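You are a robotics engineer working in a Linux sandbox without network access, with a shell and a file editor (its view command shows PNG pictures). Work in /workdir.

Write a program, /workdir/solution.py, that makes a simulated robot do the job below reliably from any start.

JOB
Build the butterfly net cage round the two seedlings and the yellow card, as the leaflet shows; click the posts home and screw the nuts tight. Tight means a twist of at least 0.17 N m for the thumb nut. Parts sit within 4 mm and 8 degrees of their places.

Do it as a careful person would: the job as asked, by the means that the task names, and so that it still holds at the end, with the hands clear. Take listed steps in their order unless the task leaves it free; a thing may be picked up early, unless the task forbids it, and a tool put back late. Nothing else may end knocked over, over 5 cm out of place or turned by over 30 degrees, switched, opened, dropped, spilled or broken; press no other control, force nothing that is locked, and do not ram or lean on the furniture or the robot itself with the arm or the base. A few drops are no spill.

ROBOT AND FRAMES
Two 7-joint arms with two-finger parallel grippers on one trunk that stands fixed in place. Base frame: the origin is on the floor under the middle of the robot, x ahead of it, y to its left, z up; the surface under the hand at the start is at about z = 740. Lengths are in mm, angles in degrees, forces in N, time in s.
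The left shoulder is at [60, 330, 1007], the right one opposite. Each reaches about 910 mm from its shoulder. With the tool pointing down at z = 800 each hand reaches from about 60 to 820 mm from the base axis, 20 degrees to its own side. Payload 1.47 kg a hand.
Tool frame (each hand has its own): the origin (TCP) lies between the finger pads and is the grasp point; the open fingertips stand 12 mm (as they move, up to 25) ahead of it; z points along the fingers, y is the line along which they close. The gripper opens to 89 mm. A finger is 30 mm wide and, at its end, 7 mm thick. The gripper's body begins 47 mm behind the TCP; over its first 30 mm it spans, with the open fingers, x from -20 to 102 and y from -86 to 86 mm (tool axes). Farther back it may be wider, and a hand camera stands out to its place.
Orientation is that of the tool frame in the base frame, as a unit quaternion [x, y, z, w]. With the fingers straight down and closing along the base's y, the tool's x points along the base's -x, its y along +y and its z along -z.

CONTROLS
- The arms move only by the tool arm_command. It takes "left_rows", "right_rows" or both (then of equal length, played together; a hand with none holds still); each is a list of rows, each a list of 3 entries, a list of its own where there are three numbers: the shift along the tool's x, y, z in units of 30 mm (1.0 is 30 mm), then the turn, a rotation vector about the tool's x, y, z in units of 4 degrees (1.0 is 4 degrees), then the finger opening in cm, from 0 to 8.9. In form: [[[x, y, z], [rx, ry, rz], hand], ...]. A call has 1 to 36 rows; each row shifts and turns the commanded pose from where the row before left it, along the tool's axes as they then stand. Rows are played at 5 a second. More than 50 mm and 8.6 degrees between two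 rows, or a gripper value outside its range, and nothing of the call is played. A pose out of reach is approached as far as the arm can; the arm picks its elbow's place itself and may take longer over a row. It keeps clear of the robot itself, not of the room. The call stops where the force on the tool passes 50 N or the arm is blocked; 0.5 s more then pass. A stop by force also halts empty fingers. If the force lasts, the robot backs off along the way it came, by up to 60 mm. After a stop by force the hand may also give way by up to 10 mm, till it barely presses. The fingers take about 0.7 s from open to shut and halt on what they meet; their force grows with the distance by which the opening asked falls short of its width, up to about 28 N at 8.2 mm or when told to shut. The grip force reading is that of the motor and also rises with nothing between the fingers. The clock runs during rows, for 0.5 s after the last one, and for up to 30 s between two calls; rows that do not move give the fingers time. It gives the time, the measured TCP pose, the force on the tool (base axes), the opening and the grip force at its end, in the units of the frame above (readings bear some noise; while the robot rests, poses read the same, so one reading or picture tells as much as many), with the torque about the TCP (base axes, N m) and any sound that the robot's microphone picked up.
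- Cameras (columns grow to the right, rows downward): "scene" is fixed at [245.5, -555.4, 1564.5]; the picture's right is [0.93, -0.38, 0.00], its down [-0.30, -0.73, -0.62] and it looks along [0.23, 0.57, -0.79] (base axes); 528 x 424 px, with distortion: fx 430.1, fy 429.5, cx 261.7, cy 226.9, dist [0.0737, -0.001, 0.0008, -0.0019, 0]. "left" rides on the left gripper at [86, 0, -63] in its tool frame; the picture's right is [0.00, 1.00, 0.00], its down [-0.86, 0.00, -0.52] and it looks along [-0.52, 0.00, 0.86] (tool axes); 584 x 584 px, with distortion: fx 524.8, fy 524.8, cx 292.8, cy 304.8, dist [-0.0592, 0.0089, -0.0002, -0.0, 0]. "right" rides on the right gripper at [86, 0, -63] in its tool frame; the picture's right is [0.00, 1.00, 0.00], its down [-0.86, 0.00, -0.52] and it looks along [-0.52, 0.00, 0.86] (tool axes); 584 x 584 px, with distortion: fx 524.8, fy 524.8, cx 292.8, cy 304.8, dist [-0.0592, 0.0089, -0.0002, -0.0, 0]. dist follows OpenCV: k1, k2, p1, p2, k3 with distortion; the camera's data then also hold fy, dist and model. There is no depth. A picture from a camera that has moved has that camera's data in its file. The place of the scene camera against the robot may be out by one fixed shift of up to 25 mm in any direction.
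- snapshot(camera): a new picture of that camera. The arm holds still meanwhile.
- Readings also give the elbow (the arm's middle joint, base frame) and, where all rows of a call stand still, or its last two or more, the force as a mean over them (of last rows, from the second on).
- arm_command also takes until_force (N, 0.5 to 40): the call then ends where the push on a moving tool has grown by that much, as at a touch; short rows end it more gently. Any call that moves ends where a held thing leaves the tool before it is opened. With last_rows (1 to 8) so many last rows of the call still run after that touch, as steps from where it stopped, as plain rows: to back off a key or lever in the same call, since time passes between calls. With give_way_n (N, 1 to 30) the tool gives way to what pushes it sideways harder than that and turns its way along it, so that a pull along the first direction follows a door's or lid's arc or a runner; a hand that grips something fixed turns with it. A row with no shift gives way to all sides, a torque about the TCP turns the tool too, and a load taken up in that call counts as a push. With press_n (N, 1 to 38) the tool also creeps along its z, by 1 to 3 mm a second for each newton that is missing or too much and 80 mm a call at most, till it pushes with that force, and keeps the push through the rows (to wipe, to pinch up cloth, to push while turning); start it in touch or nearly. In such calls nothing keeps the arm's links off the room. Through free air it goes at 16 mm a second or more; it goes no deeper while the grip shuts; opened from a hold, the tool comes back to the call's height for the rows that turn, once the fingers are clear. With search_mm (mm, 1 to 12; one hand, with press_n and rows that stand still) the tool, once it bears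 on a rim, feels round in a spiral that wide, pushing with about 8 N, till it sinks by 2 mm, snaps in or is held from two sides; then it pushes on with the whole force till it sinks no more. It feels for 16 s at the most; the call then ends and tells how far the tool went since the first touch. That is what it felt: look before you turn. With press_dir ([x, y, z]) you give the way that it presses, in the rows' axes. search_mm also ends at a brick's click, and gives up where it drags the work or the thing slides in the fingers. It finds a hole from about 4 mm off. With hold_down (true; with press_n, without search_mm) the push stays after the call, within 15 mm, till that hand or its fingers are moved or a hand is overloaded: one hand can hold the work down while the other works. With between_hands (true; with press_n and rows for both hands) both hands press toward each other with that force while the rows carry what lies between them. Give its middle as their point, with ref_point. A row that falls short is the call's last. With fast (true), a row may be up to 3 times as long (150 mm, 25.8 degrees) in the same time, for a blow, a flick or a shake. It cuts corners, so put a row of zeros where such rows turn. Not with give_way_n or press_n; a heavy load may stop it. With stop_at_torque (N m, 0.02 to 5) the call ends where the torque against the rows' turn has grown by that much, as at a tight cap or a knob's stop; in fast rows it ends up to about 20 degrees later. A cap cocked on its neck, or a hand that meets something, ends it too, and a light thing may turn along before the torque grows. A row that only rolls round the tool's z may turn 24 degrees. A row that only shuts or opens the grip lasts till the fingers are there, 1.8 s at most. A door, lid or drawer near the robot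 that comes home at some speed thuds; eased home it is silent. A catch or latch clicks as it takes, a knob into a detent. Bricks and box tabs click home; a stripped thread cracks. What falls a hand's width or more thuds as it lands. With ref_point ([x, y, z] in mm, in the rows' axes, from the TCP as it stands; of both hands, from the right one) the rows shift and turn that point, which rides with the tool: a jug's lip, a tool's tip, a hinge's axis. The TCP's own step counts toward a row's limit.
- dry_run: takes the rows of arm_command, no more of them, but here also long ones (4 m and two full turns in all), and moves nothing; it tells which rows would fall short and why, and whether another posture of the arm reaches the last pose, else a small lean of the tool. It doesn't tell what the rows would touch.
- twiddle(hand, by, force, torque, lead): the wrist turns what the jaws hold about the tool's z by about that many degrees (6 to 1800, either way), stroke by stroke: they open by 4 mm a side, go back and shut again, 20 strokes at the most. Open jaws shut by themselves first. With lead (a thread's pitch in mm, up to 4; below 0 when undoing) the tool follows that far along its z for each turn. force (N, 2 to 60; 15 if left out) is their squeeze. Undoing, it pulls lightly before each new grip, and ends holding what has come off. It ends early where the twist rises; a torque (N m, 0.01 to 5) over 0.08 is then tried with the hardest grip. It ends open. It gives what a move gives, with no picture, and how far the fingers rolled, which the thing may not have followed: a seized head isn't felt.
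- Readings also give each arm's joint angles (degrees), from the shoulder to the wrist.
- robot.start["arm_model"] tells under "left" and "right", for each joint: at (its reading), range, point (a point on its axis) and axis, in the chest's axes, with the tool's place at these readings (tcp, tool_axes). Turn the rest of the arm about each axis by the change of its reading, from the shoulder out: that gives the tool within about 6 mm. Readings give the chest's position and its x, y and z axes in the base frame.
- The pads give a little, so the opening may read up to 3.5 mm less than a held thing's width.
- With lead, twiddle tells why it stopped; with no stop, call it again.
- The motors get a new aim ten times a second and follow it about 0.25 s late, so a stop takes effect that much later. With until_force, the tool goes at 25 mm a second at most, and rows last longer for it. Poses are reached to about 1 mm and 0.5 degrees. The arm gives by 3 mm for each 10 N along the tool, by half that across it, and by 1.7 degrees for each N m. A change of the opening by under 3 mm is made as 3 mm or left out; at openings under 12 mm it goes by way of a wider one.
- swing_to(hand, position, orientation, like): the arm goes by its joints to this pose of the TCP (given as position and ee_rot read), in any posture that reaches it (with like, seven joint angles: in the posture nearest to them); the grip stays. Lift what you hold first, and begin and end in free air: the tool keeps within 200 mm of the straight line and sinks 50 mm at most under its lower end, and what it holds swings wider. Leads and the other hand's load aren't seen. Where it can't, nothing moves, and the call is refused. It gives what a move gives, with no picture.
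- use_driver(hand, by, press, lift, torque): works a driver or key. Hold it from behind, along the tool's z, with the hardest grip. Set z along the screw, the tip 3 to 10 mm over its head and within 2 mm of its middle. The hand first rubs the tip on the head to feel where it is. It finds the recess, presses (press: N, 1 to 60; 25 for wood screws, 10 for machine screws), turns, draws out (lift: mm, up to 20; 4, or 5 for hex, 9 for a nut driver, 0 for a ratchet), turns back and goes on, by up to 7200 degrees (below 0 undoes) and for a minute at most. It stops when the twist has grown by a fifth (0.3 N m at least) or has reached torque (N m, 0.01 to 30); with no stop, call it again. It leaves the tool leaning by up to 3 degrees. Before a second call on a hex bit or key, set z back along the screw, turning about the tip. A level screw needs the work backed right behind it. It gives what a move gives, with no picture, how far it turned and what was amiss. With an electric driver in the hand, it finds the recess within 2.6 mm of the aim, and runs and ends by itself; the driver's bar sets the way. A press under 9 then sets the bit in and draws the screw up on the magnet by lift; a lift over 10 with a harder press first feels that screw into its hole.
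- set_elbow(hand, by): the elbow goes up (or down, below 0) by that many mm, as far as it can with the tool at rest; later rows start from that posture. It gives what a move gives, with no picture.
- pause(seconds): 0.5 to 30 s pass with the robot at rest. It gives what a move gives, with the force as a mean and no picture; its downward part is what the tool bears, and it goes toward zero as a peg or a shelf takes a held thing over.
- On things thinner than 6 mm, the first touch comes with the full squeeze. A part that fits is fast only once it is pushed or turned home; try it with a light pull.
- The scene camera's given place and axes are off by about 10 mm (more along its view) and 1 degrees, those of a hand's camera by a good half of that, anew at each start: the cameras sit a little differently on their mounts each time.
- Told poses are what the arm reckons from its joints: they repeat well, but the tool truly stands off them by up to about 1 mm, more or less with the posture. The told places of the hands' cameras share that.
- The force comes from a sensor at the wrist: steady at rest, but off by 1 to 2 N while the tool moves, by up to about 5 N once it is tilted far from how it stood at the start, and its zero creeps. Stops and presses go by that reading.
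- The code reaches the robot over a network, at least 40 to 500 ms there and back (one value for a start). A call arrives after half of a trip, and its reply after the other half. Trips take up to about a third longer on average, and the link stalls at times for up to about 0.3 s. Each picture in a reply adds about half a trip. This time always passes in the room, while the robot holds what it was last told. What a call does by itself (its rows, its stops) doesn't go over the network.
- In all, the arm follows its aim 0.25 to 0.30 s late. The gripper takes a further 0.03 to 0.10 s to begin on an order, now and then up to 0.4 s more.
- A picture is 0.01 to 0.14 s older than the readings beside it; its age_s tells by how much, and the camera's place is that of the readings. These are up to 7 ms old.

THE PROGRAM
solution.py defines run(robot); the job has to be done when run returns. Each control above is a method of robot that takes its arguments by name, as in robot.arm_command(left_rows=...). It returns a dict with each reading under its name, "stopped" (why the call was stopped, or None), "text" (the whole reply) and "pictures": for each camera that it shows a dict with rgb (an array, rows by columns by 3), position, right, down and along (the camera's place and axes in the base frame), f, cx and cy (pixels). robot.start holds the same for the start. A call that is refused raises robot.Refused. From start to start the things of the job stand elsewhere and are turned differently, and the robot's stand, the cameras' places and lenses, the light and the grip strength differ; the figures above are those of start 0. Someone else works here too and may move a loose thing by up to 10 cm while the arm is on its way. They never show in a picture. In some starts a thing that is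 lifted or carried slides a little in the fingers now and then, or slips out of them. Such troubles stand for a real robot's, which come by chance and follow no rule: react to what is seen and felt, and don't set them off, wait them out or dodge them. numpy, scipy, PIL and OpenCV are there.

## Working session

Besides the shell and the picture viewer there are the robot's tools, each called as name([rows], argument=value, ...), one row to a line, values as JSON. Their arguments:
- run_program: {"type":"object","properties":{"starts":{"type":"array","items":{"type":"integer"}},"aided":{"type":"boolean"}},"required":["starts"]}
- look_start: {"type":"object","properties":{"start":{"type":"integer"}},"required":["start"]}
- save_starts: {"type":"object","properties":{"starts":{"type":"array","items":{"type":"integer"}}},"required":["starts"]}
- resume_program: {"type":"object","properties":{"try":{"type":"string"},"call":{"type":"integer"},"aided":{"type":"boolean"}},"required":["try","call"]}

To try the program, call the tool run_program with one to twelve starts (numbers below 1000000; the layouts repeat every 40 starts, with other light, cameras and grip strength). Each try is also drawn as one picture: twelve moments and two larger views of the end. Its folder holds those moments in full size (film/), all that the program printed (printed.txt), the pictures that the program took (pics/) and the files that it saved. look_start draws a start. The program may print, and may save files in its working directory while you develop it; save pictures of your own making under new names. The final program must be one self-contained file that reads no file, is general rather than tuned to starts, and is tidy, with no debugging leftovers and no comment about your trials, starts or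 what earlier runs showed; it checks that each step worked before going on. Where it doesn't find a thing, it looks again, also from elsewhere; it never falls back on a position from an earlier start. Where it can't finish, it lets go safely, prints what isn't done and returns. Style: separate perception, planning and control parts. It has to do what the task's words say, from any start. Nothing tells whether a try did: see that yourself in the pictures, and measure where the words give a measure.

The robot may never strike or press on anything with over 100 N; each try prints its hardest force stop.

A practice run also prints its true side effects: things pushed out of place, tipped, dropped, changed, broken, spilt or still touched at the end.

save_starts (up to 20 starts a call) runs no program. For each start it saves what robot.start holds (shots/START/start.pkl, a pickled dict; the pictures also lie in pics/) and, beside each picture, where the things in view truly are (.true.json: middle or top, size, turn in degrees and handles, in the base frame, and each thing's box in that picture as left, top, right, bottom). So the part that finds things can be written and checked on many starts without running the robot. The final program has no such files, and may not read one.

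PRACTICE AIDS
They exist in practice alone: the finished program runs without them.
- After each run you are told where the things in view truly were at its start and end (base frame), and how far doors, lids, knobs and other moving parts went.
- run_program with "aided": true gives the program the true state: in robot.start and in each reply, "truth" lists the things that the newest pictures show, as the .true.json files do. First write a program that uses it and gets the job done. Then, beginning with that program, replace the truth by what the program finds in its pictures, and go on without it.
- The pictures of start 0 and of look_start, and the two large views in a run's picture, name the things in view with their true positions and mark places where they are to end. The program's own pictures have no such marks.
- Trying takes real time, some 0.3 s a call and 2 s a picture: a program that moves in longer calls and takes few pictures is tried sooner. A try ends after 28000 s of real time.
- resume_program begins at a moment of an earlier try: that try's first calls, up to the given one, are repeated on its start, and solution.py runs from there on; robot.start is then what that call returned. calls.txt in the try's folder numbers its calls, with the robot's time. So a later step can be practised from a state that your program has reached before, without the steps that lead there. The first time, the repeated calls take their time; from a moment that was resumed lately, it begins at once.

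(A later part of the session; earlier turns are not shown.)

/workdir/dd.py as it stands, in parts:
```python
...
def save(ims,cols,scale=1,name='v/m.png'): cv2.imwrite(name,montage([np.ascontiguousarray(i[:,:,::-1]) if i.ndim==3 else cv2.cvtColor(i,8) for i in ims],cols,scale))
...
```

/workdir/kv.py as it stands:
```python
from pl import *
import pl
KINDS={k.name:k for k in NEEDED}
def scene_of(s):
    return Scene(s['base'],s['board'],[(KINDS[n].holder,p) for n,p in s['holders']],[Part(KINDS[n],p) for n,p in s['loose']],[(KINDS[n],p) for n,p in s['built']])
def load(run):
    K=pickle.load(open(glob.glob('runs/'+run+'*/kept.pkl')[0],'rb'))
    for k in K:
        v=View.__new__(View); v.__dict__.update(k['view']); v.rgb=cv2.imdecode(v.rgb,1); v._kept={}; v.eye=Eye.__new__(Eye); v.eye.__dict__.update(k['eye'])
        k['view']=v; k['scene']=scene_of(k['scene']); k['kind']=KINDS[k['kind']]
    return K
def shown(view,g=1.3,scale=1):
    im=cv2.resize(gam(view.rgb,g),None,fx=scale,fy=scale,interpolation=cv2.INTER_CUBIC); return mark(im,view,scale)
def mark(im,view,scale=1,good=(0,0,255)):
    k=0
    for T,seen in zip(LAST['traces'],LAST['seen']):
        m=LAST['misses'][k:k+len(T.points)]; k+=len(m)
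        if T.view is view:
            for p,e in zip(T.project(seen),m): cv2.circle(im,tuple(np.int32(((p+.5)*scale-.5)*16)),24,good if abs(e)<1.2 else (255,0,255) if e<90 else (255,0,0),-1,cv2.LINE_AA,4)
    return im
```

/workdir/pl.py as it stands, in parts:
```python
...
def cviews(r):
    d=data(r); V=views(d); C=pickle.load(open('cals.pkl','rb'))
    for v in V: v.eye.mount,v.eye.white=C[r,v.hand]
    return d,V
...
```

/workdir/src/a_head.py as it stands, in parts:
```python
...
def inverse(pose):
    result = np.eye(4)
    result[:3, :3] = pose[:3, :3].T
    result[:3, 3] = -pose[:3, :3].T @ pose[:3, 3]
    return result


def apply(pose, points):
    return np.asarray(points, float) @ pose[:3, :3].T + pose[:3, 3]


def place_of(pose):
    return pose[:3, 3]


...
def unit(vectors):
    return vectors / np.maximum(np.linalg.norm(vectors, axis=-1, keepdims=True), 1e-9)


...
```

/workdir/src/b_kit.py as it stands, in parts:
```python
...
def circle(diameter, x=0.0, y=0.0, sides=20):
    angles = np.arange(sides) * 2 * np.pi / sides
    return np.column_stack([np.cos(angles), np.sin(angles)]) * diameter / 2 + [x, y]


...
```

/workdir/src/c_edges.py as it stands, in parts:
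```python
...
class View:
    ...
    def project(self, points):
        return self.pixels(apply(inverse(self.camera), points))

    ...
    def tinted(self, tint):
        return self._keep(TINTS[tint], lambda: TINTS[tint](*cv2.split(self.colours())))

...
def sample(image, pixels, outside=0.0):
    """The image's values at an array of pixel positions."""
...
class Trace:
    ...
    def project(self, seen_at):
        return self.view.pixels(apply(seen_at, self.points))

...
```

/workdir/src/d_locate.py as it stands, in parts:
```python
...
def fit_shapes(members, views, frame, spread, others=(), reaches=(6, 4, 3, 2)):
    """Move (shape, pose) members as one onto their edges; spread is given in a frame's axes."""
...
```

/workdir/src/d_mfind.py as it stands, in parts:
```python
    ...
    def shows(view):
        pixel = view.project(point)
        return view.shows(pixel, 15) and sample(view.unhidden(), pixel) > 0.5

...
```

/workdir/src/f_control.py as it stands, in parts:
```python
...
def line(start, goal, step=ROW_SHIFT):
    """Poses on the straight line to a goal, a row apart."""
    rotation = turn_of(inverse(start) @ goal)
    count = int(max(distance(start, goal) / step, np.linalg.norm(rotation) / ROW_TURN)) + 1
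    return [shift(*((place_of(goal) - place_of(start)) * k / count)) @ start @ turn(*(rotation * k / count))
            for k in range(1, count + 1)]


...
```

```bash
cd /workdir; grep -v found runs/020_start6/log.txt | cut -c1-170 | head -150
```

```text
#23 t34 calibrated right 0.88 [563.8 -19.9 767.7] [ 2.  -6.9 12.8]
#57 t76 calibrated left 0.92 [564.6 -19.8 768. ] [-6.7 -0.9 -4.1]
#74 t92 take yellow card right 0.40 [ 538.7 -384.8  830.9] 90.18 [ 0. -0.  0.]
#80 t115 examined yellow card [0.98/48] [-0.1  0.2  0. ] [0.  0.  0.1]
#90 t128 gripped 2.80 [-0.1 -0.2 -0.1] [-0.3 -0.7  0.3]
#94 t135 held [0.85/32] [-0.1 -0.1 -0.3] [ 0.  -2.2  0.1] 2.80
#94 t135 cage [1.00/149] [-0.9 -0.1  0.2] 0.20
#97 t141 lowered 0.49 [ 0.4 -0.2  0.5] [ 0.7 -0.3  0.5]
#102 t146 cage [0.95/319] [ 0.   0.2 -0.3] 0.02
#102 t146 seated yellow card [0.98/55] [0.1 0.7 0.1] [-0.3  0.3  0.1]
#127 t146 take seedling right 0.10 [456.3 173.4 800. ] -135.00 [ 0. -0.  0.]
#131 t161 examined seedling [0.83/34] [-0.9 -0.8  0. ] [0. 0. 0.]
#143 t178 gripped 49.60 [ 0.  -0.2  0. ] [-0.7  0.2  0.4]
#147 t185 held [0.73/23] [ 0.4 -0.   0.1] [-0.   0.4  0. ] 49.60
#147 t185 cage [0.93/65] [0.  0.2 0. ] -0.12
#151 t192 lowered 0.25 [ 0.2 -0.7  0.2] [-0.1  1.1  0.2]
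#157 t198 cage [1.00/209] [ 0.1 -0.2  0.2] 0.11
#157 t198 seated seedling [0.75/22] [ 0.4 -0.5  0.4] [0.1 0.2 0. ]
#158 t198 take seedling left 0.10 [507.8 289.5 800. ] 180.00 [ 0. -0.  0.]
#164 t213 examined seedling [0.84/35] [-0.8 -0.1  0. ] [0. 0. 0.]
#174 t227 gripped 49.30 [ 0.1 -0.1  0.1] [-0.3  0.4 -0.4]
#178 t235 held [0.84/35] [-0.   0.2 -0.3] [-0.1  0.7  0. ] 49.30
#178 t235 cage [0.95/85] [ 0.7 -0.6 -0.2] -0.21
#185 t245 lowered -0.02 [0.3 0.  0.5] [ 0.3  0.1 -0. ]
#191 t252 cage [0.99/185] [ 0.   0.1 -0.4] 0.03
#191 t252 seated seedling [0.86/25] [-0.3 -0.6  0.2] [ 0.1 -0.1  0. ]
#192 t252 take corner post left -0.10 [ 429.2 -190.2  845.9] 90.72 [ 0. -0.  0.]
#196 t263 examined corner post [1.00/43] [ 0.4 -1.   0. ] [ 0.   0.  -0.6]
#211 t281 gripped 22.00 [0.3 0.3 0.5] [ 0.2 -0.2 -0.3]
#215 t289 held [0.81/21] [-1.1  0.  -0. ] [-0.2 -0.4  0. ] 22.00
#215 t289 cage [0.78/68] [-0.7  0.5 -0. ] -0.00
#218 t294 lowered 1.64 [0.8 0.9 0.7] [0.8 0.3 1.6]
#219 t297    reply arm_command snap None
#219 t297 pressed -14.46 [-2.5  2.6 33.1] 1
#226 t306 cage [0.79/205] [-2.9  1.9  0.1] 0.44
#226 t306 seated corner post [1.00/37] [-0.1  0.3 -0.5] [0.5 0.1 0.1]
#227 t306 take corner post right -0.10 [ 429.2 -319.9  845.9] 178.90 [ 0. -0.  0.]
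#233 t319 examined corner post [0.95/42] [0.7 0.1 0. ] [0.  0.  2.1]
#243 t334 gripped 22.00 [ 0.  -0.5  0.3] [-0.8 -0.3 -0.1]
#247 t339 held [0.78/24] [-1.6  0.   0.8] [-0.1  0.3  0. ] 22.00
#247 t339 cage [0.82/72] [-0.7 -0.   0.5] 0.19
#252 t347 lowered 0.99 [-0.7 -1.9  4.9] [0.9 0.3 1. ]
#253 t350    reply arm_command snap None
#253 t350 pressed -15.01 [-3.2 -3.  33.9] 1
#260 t359 cage [0.87/208] [-3.5 -1.4  0.1] -0.68
#260 t359 seated corner post [0.91/34] [ 0.   0.3 -0.3] [0.7 0.  0.3]
#261 t359 take corner post right -0.10 [ 429.2 -384.7  845.9] -179.51 [ 0. -0.  0.]
#265 t365 examined corner post [1.00/43] [-0.  -0.1  0. ] [ 0.   0.  -0.3]
#272 t374 gripped 22.00 [ 0.2 -0.3  0.1] [-0.  -0.  -0.1]
#276 t382 held [0.82/25] [-2.1  0.   1.4] [-0.   0.1  0. ] 22.00
#276 t382 cage [0.88/61] [ 0.4 -0.5 -0. ] -0.09
#283 t392 lowered 1.87 [-0.3 -0.5  0.5] [0.3 0.1 1.9]
#284 t394    reply arm_command snap stopped in row 10 (right hand): the force on the tool passed its limit at 67 N (the readings are from after the stop); the commanded p
#284 t394 pressed -15.23 [-3.6 -2.2  4.4] 1
#291 t404 cage [0.85/254] [ 1.2  0.4 -0.1] -0.05
#291 t404 seated corner post [1.00/45] [-0.2  0.  -1.7] [ 0.  -0.   0.1]
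#293 t404 take corner post right 0.20 [ 429.2 -255.1  845.9] 179.82 [ 0. -0.  0.]
#297 t411 examined corner post [0.74/31] [1.2 0.2 0. ] [0.  0.  0.1]
#302 t418 gripped 22.00 [-0.1 -0.2  0. ] [-0.1  0.2  0. ]
#306 t422 held [0.82/25] [-2.8  0.1  2.1] [-0.1  2.   0. ] 22.00
#306 t422 cage [0.89/53] [-0.2  0.3  0.2] 0.12
#313 t432 lowered 1.22 [-0.4 -0.5  1. ] [0.7 0.6 1.2]
#314 t435    reply arm_command snap None
#314 t435 pressed -15.08 [-3.1 -2.3 36.9] 1
#321 t444 cage [0.86/160] [-3.9 -2.4 -0.2] -0.46
#321 t444 seated corner post [1.00/55] [ 0.   0.3 -2.2] [-0.1 -0.1  0.2]
#322 t444 take short panel right 0.40 [ 513.8 -257.5  858. ] -90.02 [ 0. -0.  0.]
#326 t452 examined short panel [0.91/51] [0.1 5.  0. ] [0. 0. 0.]
#327 t452 take short panel right 0.40 [ 513.9 -252.5  858. ] -89.97 [ 0. -0.  0.]
#331 t455 examined short panel [0.93/52] [ 0.1 -0.3  0. ] [ 0.  0. -0.]
#341 t469 gripped 4.00 [ 0.  -0.5  0. ] [ 0.7 -0.7 -0.8]
#345 t478 held [0.71/14] [-0.1  0.  -0.7] [0.  0.4 0.1] 4.00
#345 t478 cage [0.71/116] [-0.   0.2  0.3] 0.04
#352 t491 lowered -1.19 [-0.4 -0.7  3.3] [-0.1  0.5 -1.2]
#358 t498 cage [0.72/122] [-1.3  0.7 -0.7] 0.47
#358 t498 seated short panel [1.00/48] [-0.3  0.  -1.1] [-0.1 -0.4 -0.3]
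#359 t498 take short panel right 0.30 [ 568.7 -257.4  858. ] -89.94 [ 0. -0.  0.]
#363 t507 examined short panel [0.98/55] [0.  4.7 0. ] [ 0.   0.  -0.1]
#364 t507 take short panel right 0.30 [ 568.7 -252.7  858. ] -90.09 [ 0. -0.  0.]
#368 t510 examined short panel [0.91/51] [0.1 0.1 0. ] [0. 0. 0.]
#377 t522 gripped 4.00 [ 0.  -0.3  0.1] [-0.3 -0.1  0.3]
#381 t530 held [0.79/12] [-5.9  0.1 11.1] [-0.  12.2  0. ] 4.00
#381 t530 cage [0.82/147] [ 0.2 -0.1  0.4] 0.02
#384 t539 lowered 0.45 [ 0.  -0.8  0.5] [0.4 0.1 0.4]
#390 t545 cage [0.80/162] [-1.8  0.1  0.3] -0.67
#390 t545 seated short panel [0.75/35] [-0.7  0.2 -2.1] [-0.3 -0.6 -0.1]
#391 t545 take long panel right 0.50 [ 623.7 -274.4  858. ] -89.98 [ 0. -0.  0.]
#395 t554 examined long panel [0.94/81] [0.2 4.6 0. ] [ 0.   0.  -0.1]
#396 t554 take long panel right 0.50 [ 624.  -269.8  858. ] -90.09 [ 0. -0.  0.]
#400 t558 examined long panel [0.94/80] [-0.2 -0.   0. ] [ 0.  0. -0.]
#406 t567 gripped 4.00 [ 0.1 -0.2  0. ] [-0.1  0.3 -0.3]
#410 t573 held [0.77/20] [-0.6  0.1 -1.3] [0.  2.1 0.2] 4.00
#410 t573 cage [0.88/167] [ 0.4 -0.5 -0.2] 0.05
#417 t587 lowered -0.33 [0.5 3.4 3.1] [ 0.5  0.7 -0.3]
#422 t593 cage [0.79/209] [ 0.6 -1.  -0.4] -0.45
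#422 t593 seated long panel [0.99/77] [ 0.4 -0.  -1.4] [0.1 0.1 0.2]
#423 t593 take long panel right 0.50 [ 678.7 -269.5  858. ] -89.96 [ 0. -0.  0.]
#427 t598 examined long panel [0.94/80] [ 0.  -0.4  0. ] [ 0.   0.  -0.2]
#437 t612 gripped 4.00 [ 0.   0.1 -0.3] [ 0.2 -0.1 -0.6]
#441 t618 held [0.69/17] [-5.5  0.   0.2] [0.  0.8 0. ] 4.00
#441 t618 cage [0.63/67] [-0.1 -0.1 -0.4] -0.03
#448 t632 lowered 0.11 [-0.5  0.5  1. ] [0.3 0.7 0.1]
#453 t637 cage [0.75/128] [-0.1 -0.6 -0.4] 0.32
#453 t637 seated long panel [1.00/64] [ 0.1 -0.2  0.3] [ 0.3 -0.1 -0.1]
#482 t637 take roof left 1.00 [626.6 255.9 794.9] 164.85 [ -3.9 -14.5   0. ]
#488 t659 examined roof [0.99/286] [ 0.6 -0.3  0. ] [ 0.   0.  -0.1]
#499 t673 gripped 24.80 [ 0.1  0.8 -0.1] [0.7 0.2 0.2]
#503 t681 held [0.83/79] [-0.2 -0.2  0.3] [ 0.  -0.7 -0.1] 24.80
#509 t689 lowered 0.02 [ 0.4  1.1 -0.2] [0.4 0.5 0. ]
#519 t699 cage [0.92/200] [ 0.5  0.2 -0.2] -0.11
#519 t699 take roof left 0.10 [405.  200.  787.3] -165.00 [ 0.  0. -0.]
#523 t706 examined roof [0.97/288] [0.8 1.  0. ] [-0.  0.  0.]
#528 t714 gripped 24.80 [-0.3  0.9  0.9] [ 0.2 -0.4 -0.1]
#532 t722 held [0.48/66] [-5.1  0.  10.3] [0.1 9.9 0.9] 24.50
#539 t730 lowered 22.25 [-0.7  1.3  0.8] [ 1.4 -0.5 22.2]
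#540 t747 searched 21.15 [ 3.2 -0.8 21.1]
#546 t753 held [0.75/88] [-0.1  0.1  4.4] [-0.4 -0.3 -3.4] 24.50
#553 t761 lowered 20.75 [-0.3  1.2  1.1] [ 0.4 -0.8 20.7]
#554 t779 searched 19.85 [ 2.  -1.2 19.8]
#560 t784 held [0.76/86] [-0.  -0.   3.2] [-0.6 -0.3 -3.4] 24.50
#567 t793 lowered 19.75 [-0.5  0.7  1.4] [-0.2  0.2 19.7]
#568 t810 searched 18.15 [-1.   0.3 18.1]
#579 t828 lowered 1.60 [-0.3  1.4  0.9] [0.3 0.5 1.6]
#589 t839 cage [0.93/228] [ 0.6 -0.2 -0.3] -0.03
#589 t839 take roof left 0.20 [405.8 201.  787.3] -149.98 [ 0.  0. -0.]
#593 t846 examined roof [0.27/81] [-0.8 -1.3  0. ] [-0.   0.   1.9]
#601 t862 examined twice roof [0.41/239] [ 0.3 -0.1  0. ] 0.00
#641 t933 cage [0.94/216] [-0.3  0.   0. ] 0.02
#641 t933 take roof left 0.20 [412.9 198.2 795.3] -160.15 [ 0. -0.  0.]
#645 t941 examined roof [0.25/75] [-2.6  2.3  0. ] [ 0.   0.  -0.7]
#653 t956 examined twice roof [0.27/157] [-6.   2.3  0. ] 0.00
#693 t1027 cage [0.93/214] [0.2 0.  0. ] -0.01
#693 t1027 take roof left 0.20 [412.7 198.3 795.3] -159.77 [ 0. -0.  0.]
#697 t1035 examined roof [0.27/78] [-0.3  4.6  0. ] [0.  0.  0.7]
#705 t1050 examined twice roof [0.27/155] [-4.2  2.5  0. ] 0.00
#745 t1121 cage [0.92/214] [-0.1 -0.2  0.3] -0.02
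#745 t1121 take roof left 0.20 [412.5 197.9 795.3] -159.72 [ 0. -0.  0.]
#749 t1129 examined roof [0.31/92] [0.9 3.6 0. ] [ 0.   0.  -0.7]
#757 t1144 examined twice roof [0.27/154] [-4.2  2.7  0. ] 0.00
#797 t1214 cage [0.94/216] [-0.1 -0.   0.2] 0.02
#797 t1214 take roof left 0.20 [413.  198.2 795.3] -159.89 [ 0. -0.  0.]
#801 t1222 examined roof [0.27/80] [-0.4  4.9  0. ] [0.  0.  0.8]
#809 t1237 examined twice roof [0.27/154] [-6.2  2.5  0. ] 0.00
#849 t1310 cage [0.93/212] [ 0.3 -0.4  1.1] 0.01
#849 t1310 take roof left 0.20 [412.8 198.9 795.3] -160.06 [ 0. -0.  0.]
#853 t1317 examined roof [0.34/101] [0.8 1.9 0. ] [ 0.   0.  -0.8]
#861 t1332 examined twice roof [0.26/151] [-6.   1.7  0. ] 0.00
#948 t1494 cage [0.80/111] [0.  0.5 1.8] 0.05
#948 t1494 take roof right 0.10 [408.6 196.5 795.3] -85.12 [ 0. -0.  0.]
#952 t1501 examined roof [0.17/52] [ 0.6 -2.5  0. ] [ 0.   0.  -0.6]
```

View /workdir/runs/020_start6/film.png

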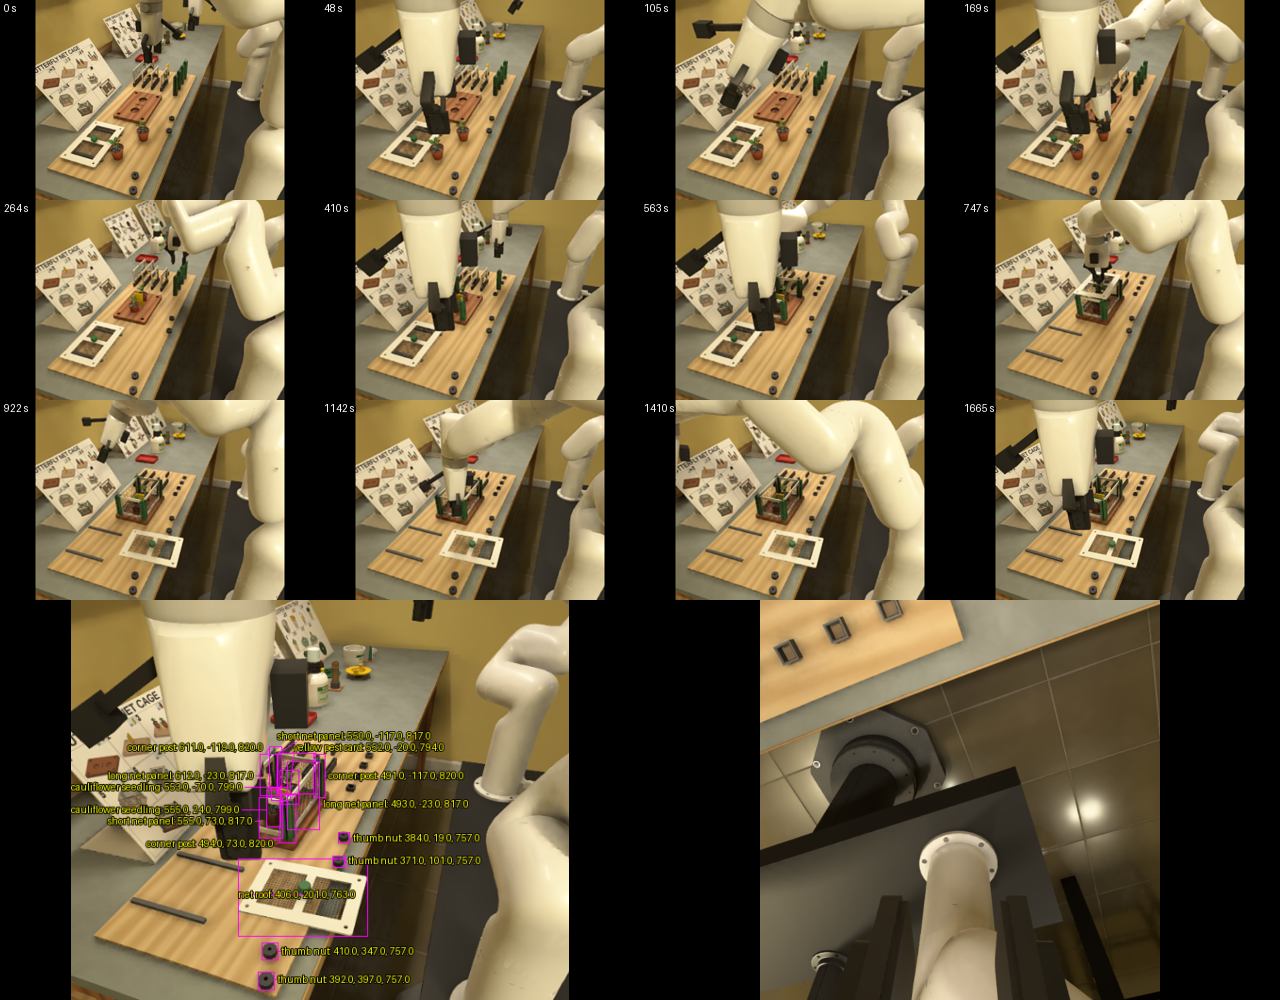

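```bash
cd /workdir && python3 - <<'EOF'
from kv import *
K=load('020'); ims=[]
H=[k for k in K if k['tag']=='hover']
print([(k['kind'].name,k['call']) for k in H])
for i in (1,3,6,7,8,10,11,12,13):
    k=H[i]; v=k['view']; fit_shapes([(k['kind'].shape,v.tool@k['held'])],[v],v.tool,[.01]*6,reaches=(3,)); ims.append(shown(v))
save(ims,3,0.85)
EOF
```

```text
[('yellow card', 94), ('seedling', 147), ('seedling', 178), ('corner post', 215), ('corner post', 247), ('corner post', 276), ('corner post', 306), ('short panel', 345), ('short panel', 381), ('long panel', 410), ('long panel', 441), ('roof', 503), ('roof', 532), ('roof', 546), ('roof', 560)]
```

View /workdir/v/m.png

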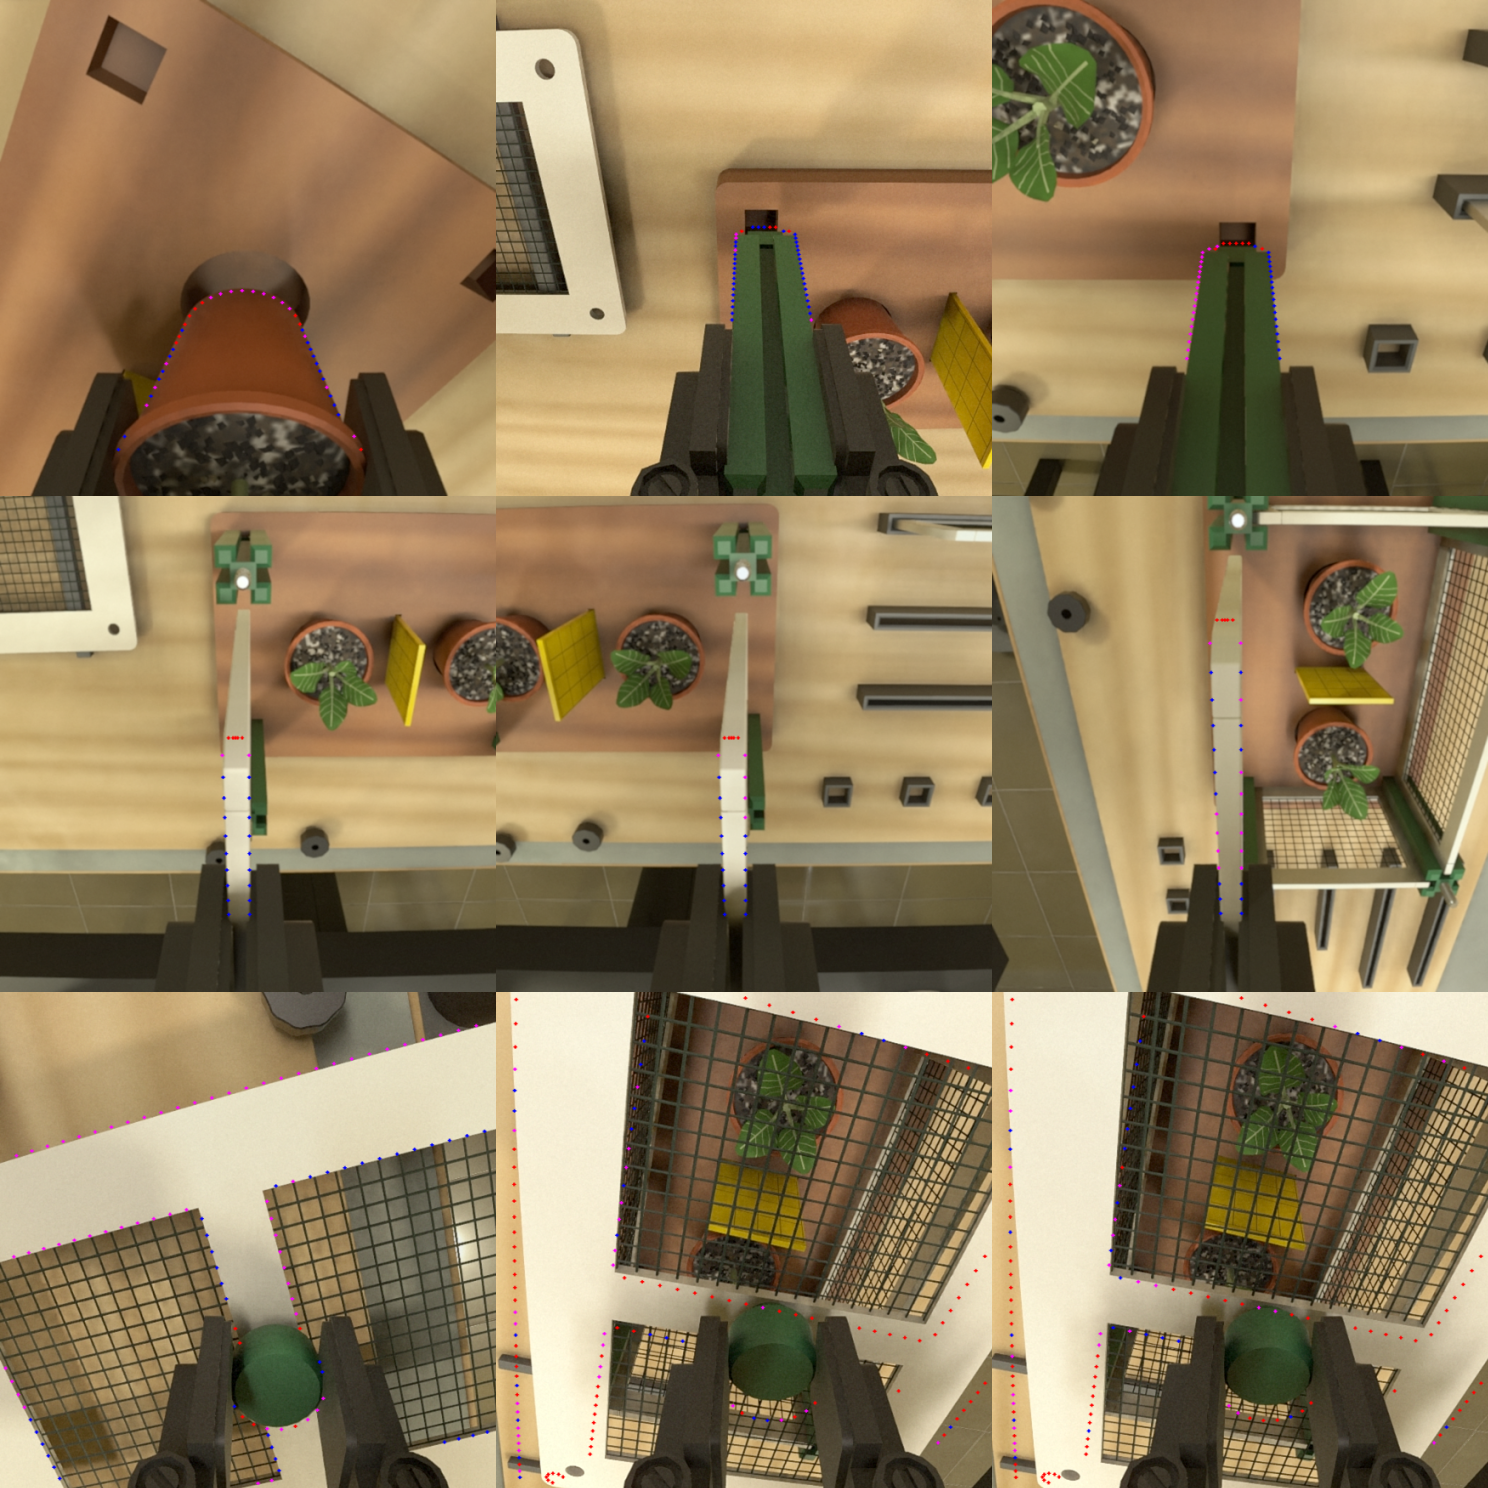

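```bash
cd /workdir && python3 - <<'EOF'
from kv import *
K=load('020'); ims=[]
# views with standing short panel: draw an ortho view in the panel's plane
def ortho(v,o,u,w,W,H,res=6):
    a=(np.arange(int(W*res))-W*res/2)/res; b=(np.arange(int(H*res))-H*res/2)/res
    P=np.array(o,float)+a[None,:,None]*np.array(u,float)+b[:,None,None]*np.array(w,float)
    uv=v.project(P).astype(np.float32); im=cv2.remap(v.rgb,uv[...,0],uv[...,1],cv2.INTER_CUBIC)
    for t in (-54,54): cv2.line(im,(int((t+W/2)*res),0),(int((t+W/2)*res),im.shape[0]),(0,255,255),1)
    for t in (-49.5,49.5): cv2.line(im,(0,int((t+H/2)*res)),(im.shape[1],int((t+H/2)*res)),(0,255,255),1)
    return im
d,V=cviews([r for r in RUNS if r.endswith('52')][0]); c=d['base']
P=np.array([c[0]-50,c[1]-235,799.5])
S=sorted([v for v in V if v.shows(v.project(P),60)],key=lambda v:-abs(unit(place_of(v.camera)-P)[0]))
for v in S[:2]: print(v.tag,place_of(v.camera)-P); ims.append(ortho(v,P+[np.sign((place_of(v.camera)-P)[0])*2,0,0],[0,1,0],[0,0,-1],130,120,5))
for v in S[-2:]: print(v.tag,place_of(v.camera)-P); ims.append(ortho(v,P+[0,0,49.5],[0,1,0],[1,0,0],130,120,5))
save(ims,2)
EOF
```

```text
overview [-20.46  86.   516.37]
survey [  9.13  87.28 434.15]
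survey [  9.13  87.28 434.15]
survey [  8.62 -96.21 435.34]
```

View /workdir/v/m.png

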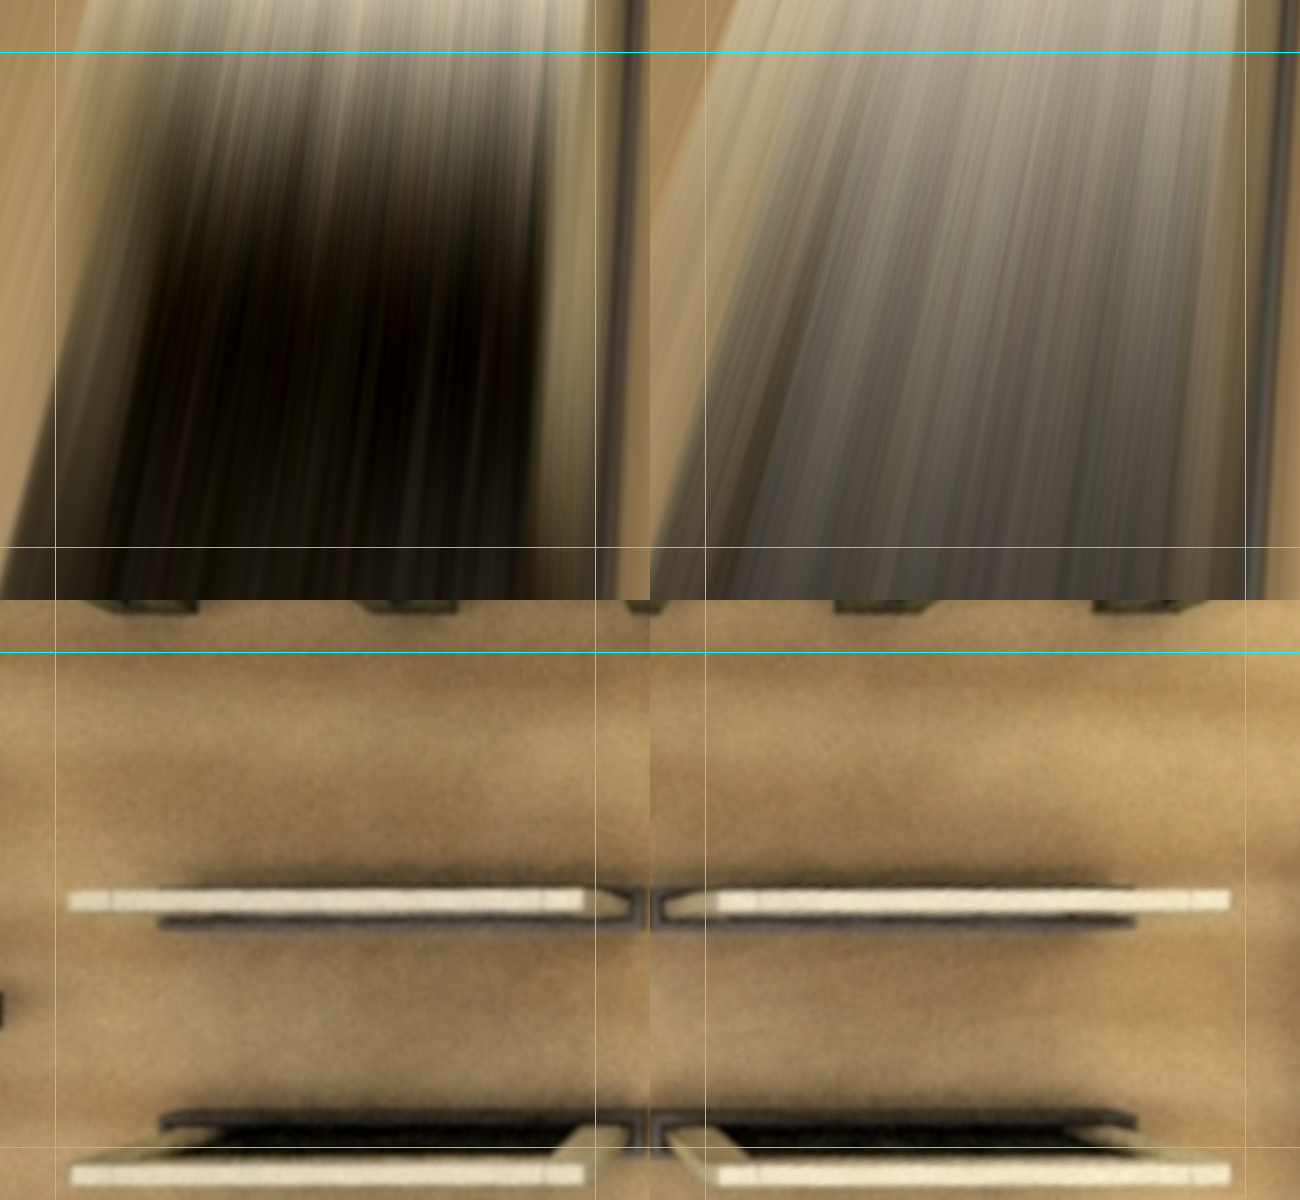

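```bash
cd /workdir && python3 - <<'EOF'
from kv import *
K=load('020'); ims=[]
H=[k for k in K if k['tag']=='hover']
for i in (0,7,8,9,10):
    k=H[i]; v=k['view']; P=v.tool@k['held']; L={'yellow card':45,'short panel':103,'long panel':173}[k['kind'].name]; h=78 if L==45 else 99; t=1.5 if L==45 else 2
    s=np.sign((inverse(P)@v.camera)[0,3]); off=0 if L==45 else -2.4*s
    im=cv2.resize(gam(v.rgb,1.0),None,fx=2,fy=2,interpolation=cv2.INTER_CUBIC)
    for x in (s*L/2+off,):
        for y in (-t,t):
            for z in (0,h/2,h):
                p=v.project(apply(P,[x,y,z])); cv2.circle(im,tuple(np.int32(((p+.5)*2-.5)*16)),32,(255,0,0),-1,cv2.LINE_AA,4)
    c=int(v.project(apply(P,[s*L/2,0,h]))[0]*2); ims.append(im[:1100,c-110:c+110])
save(ims,5)
d,V=cviews([r for r in RUNS if r.endswith('52')][0]); c=d['base']
P=np.array([c[0]+60,c[1]-270,849.])
for v in V:
    if v.shows(v.project(P+[0,100,0])) and v.shows(v.project(P-[0,100,0])):
        ys=np.arange(-100,100,.1); g=sample(v.tinted('white'),v.project(P+ys[:,None]*[0,1,0])); g=ndimage.gaussian_filter1d(g,6,order=1); print(ys[g[:400].argmax()],ys[1600+g[1600:].argmin()])
EOF
```

```text
-86.20000000000078 86.3999999999894
```

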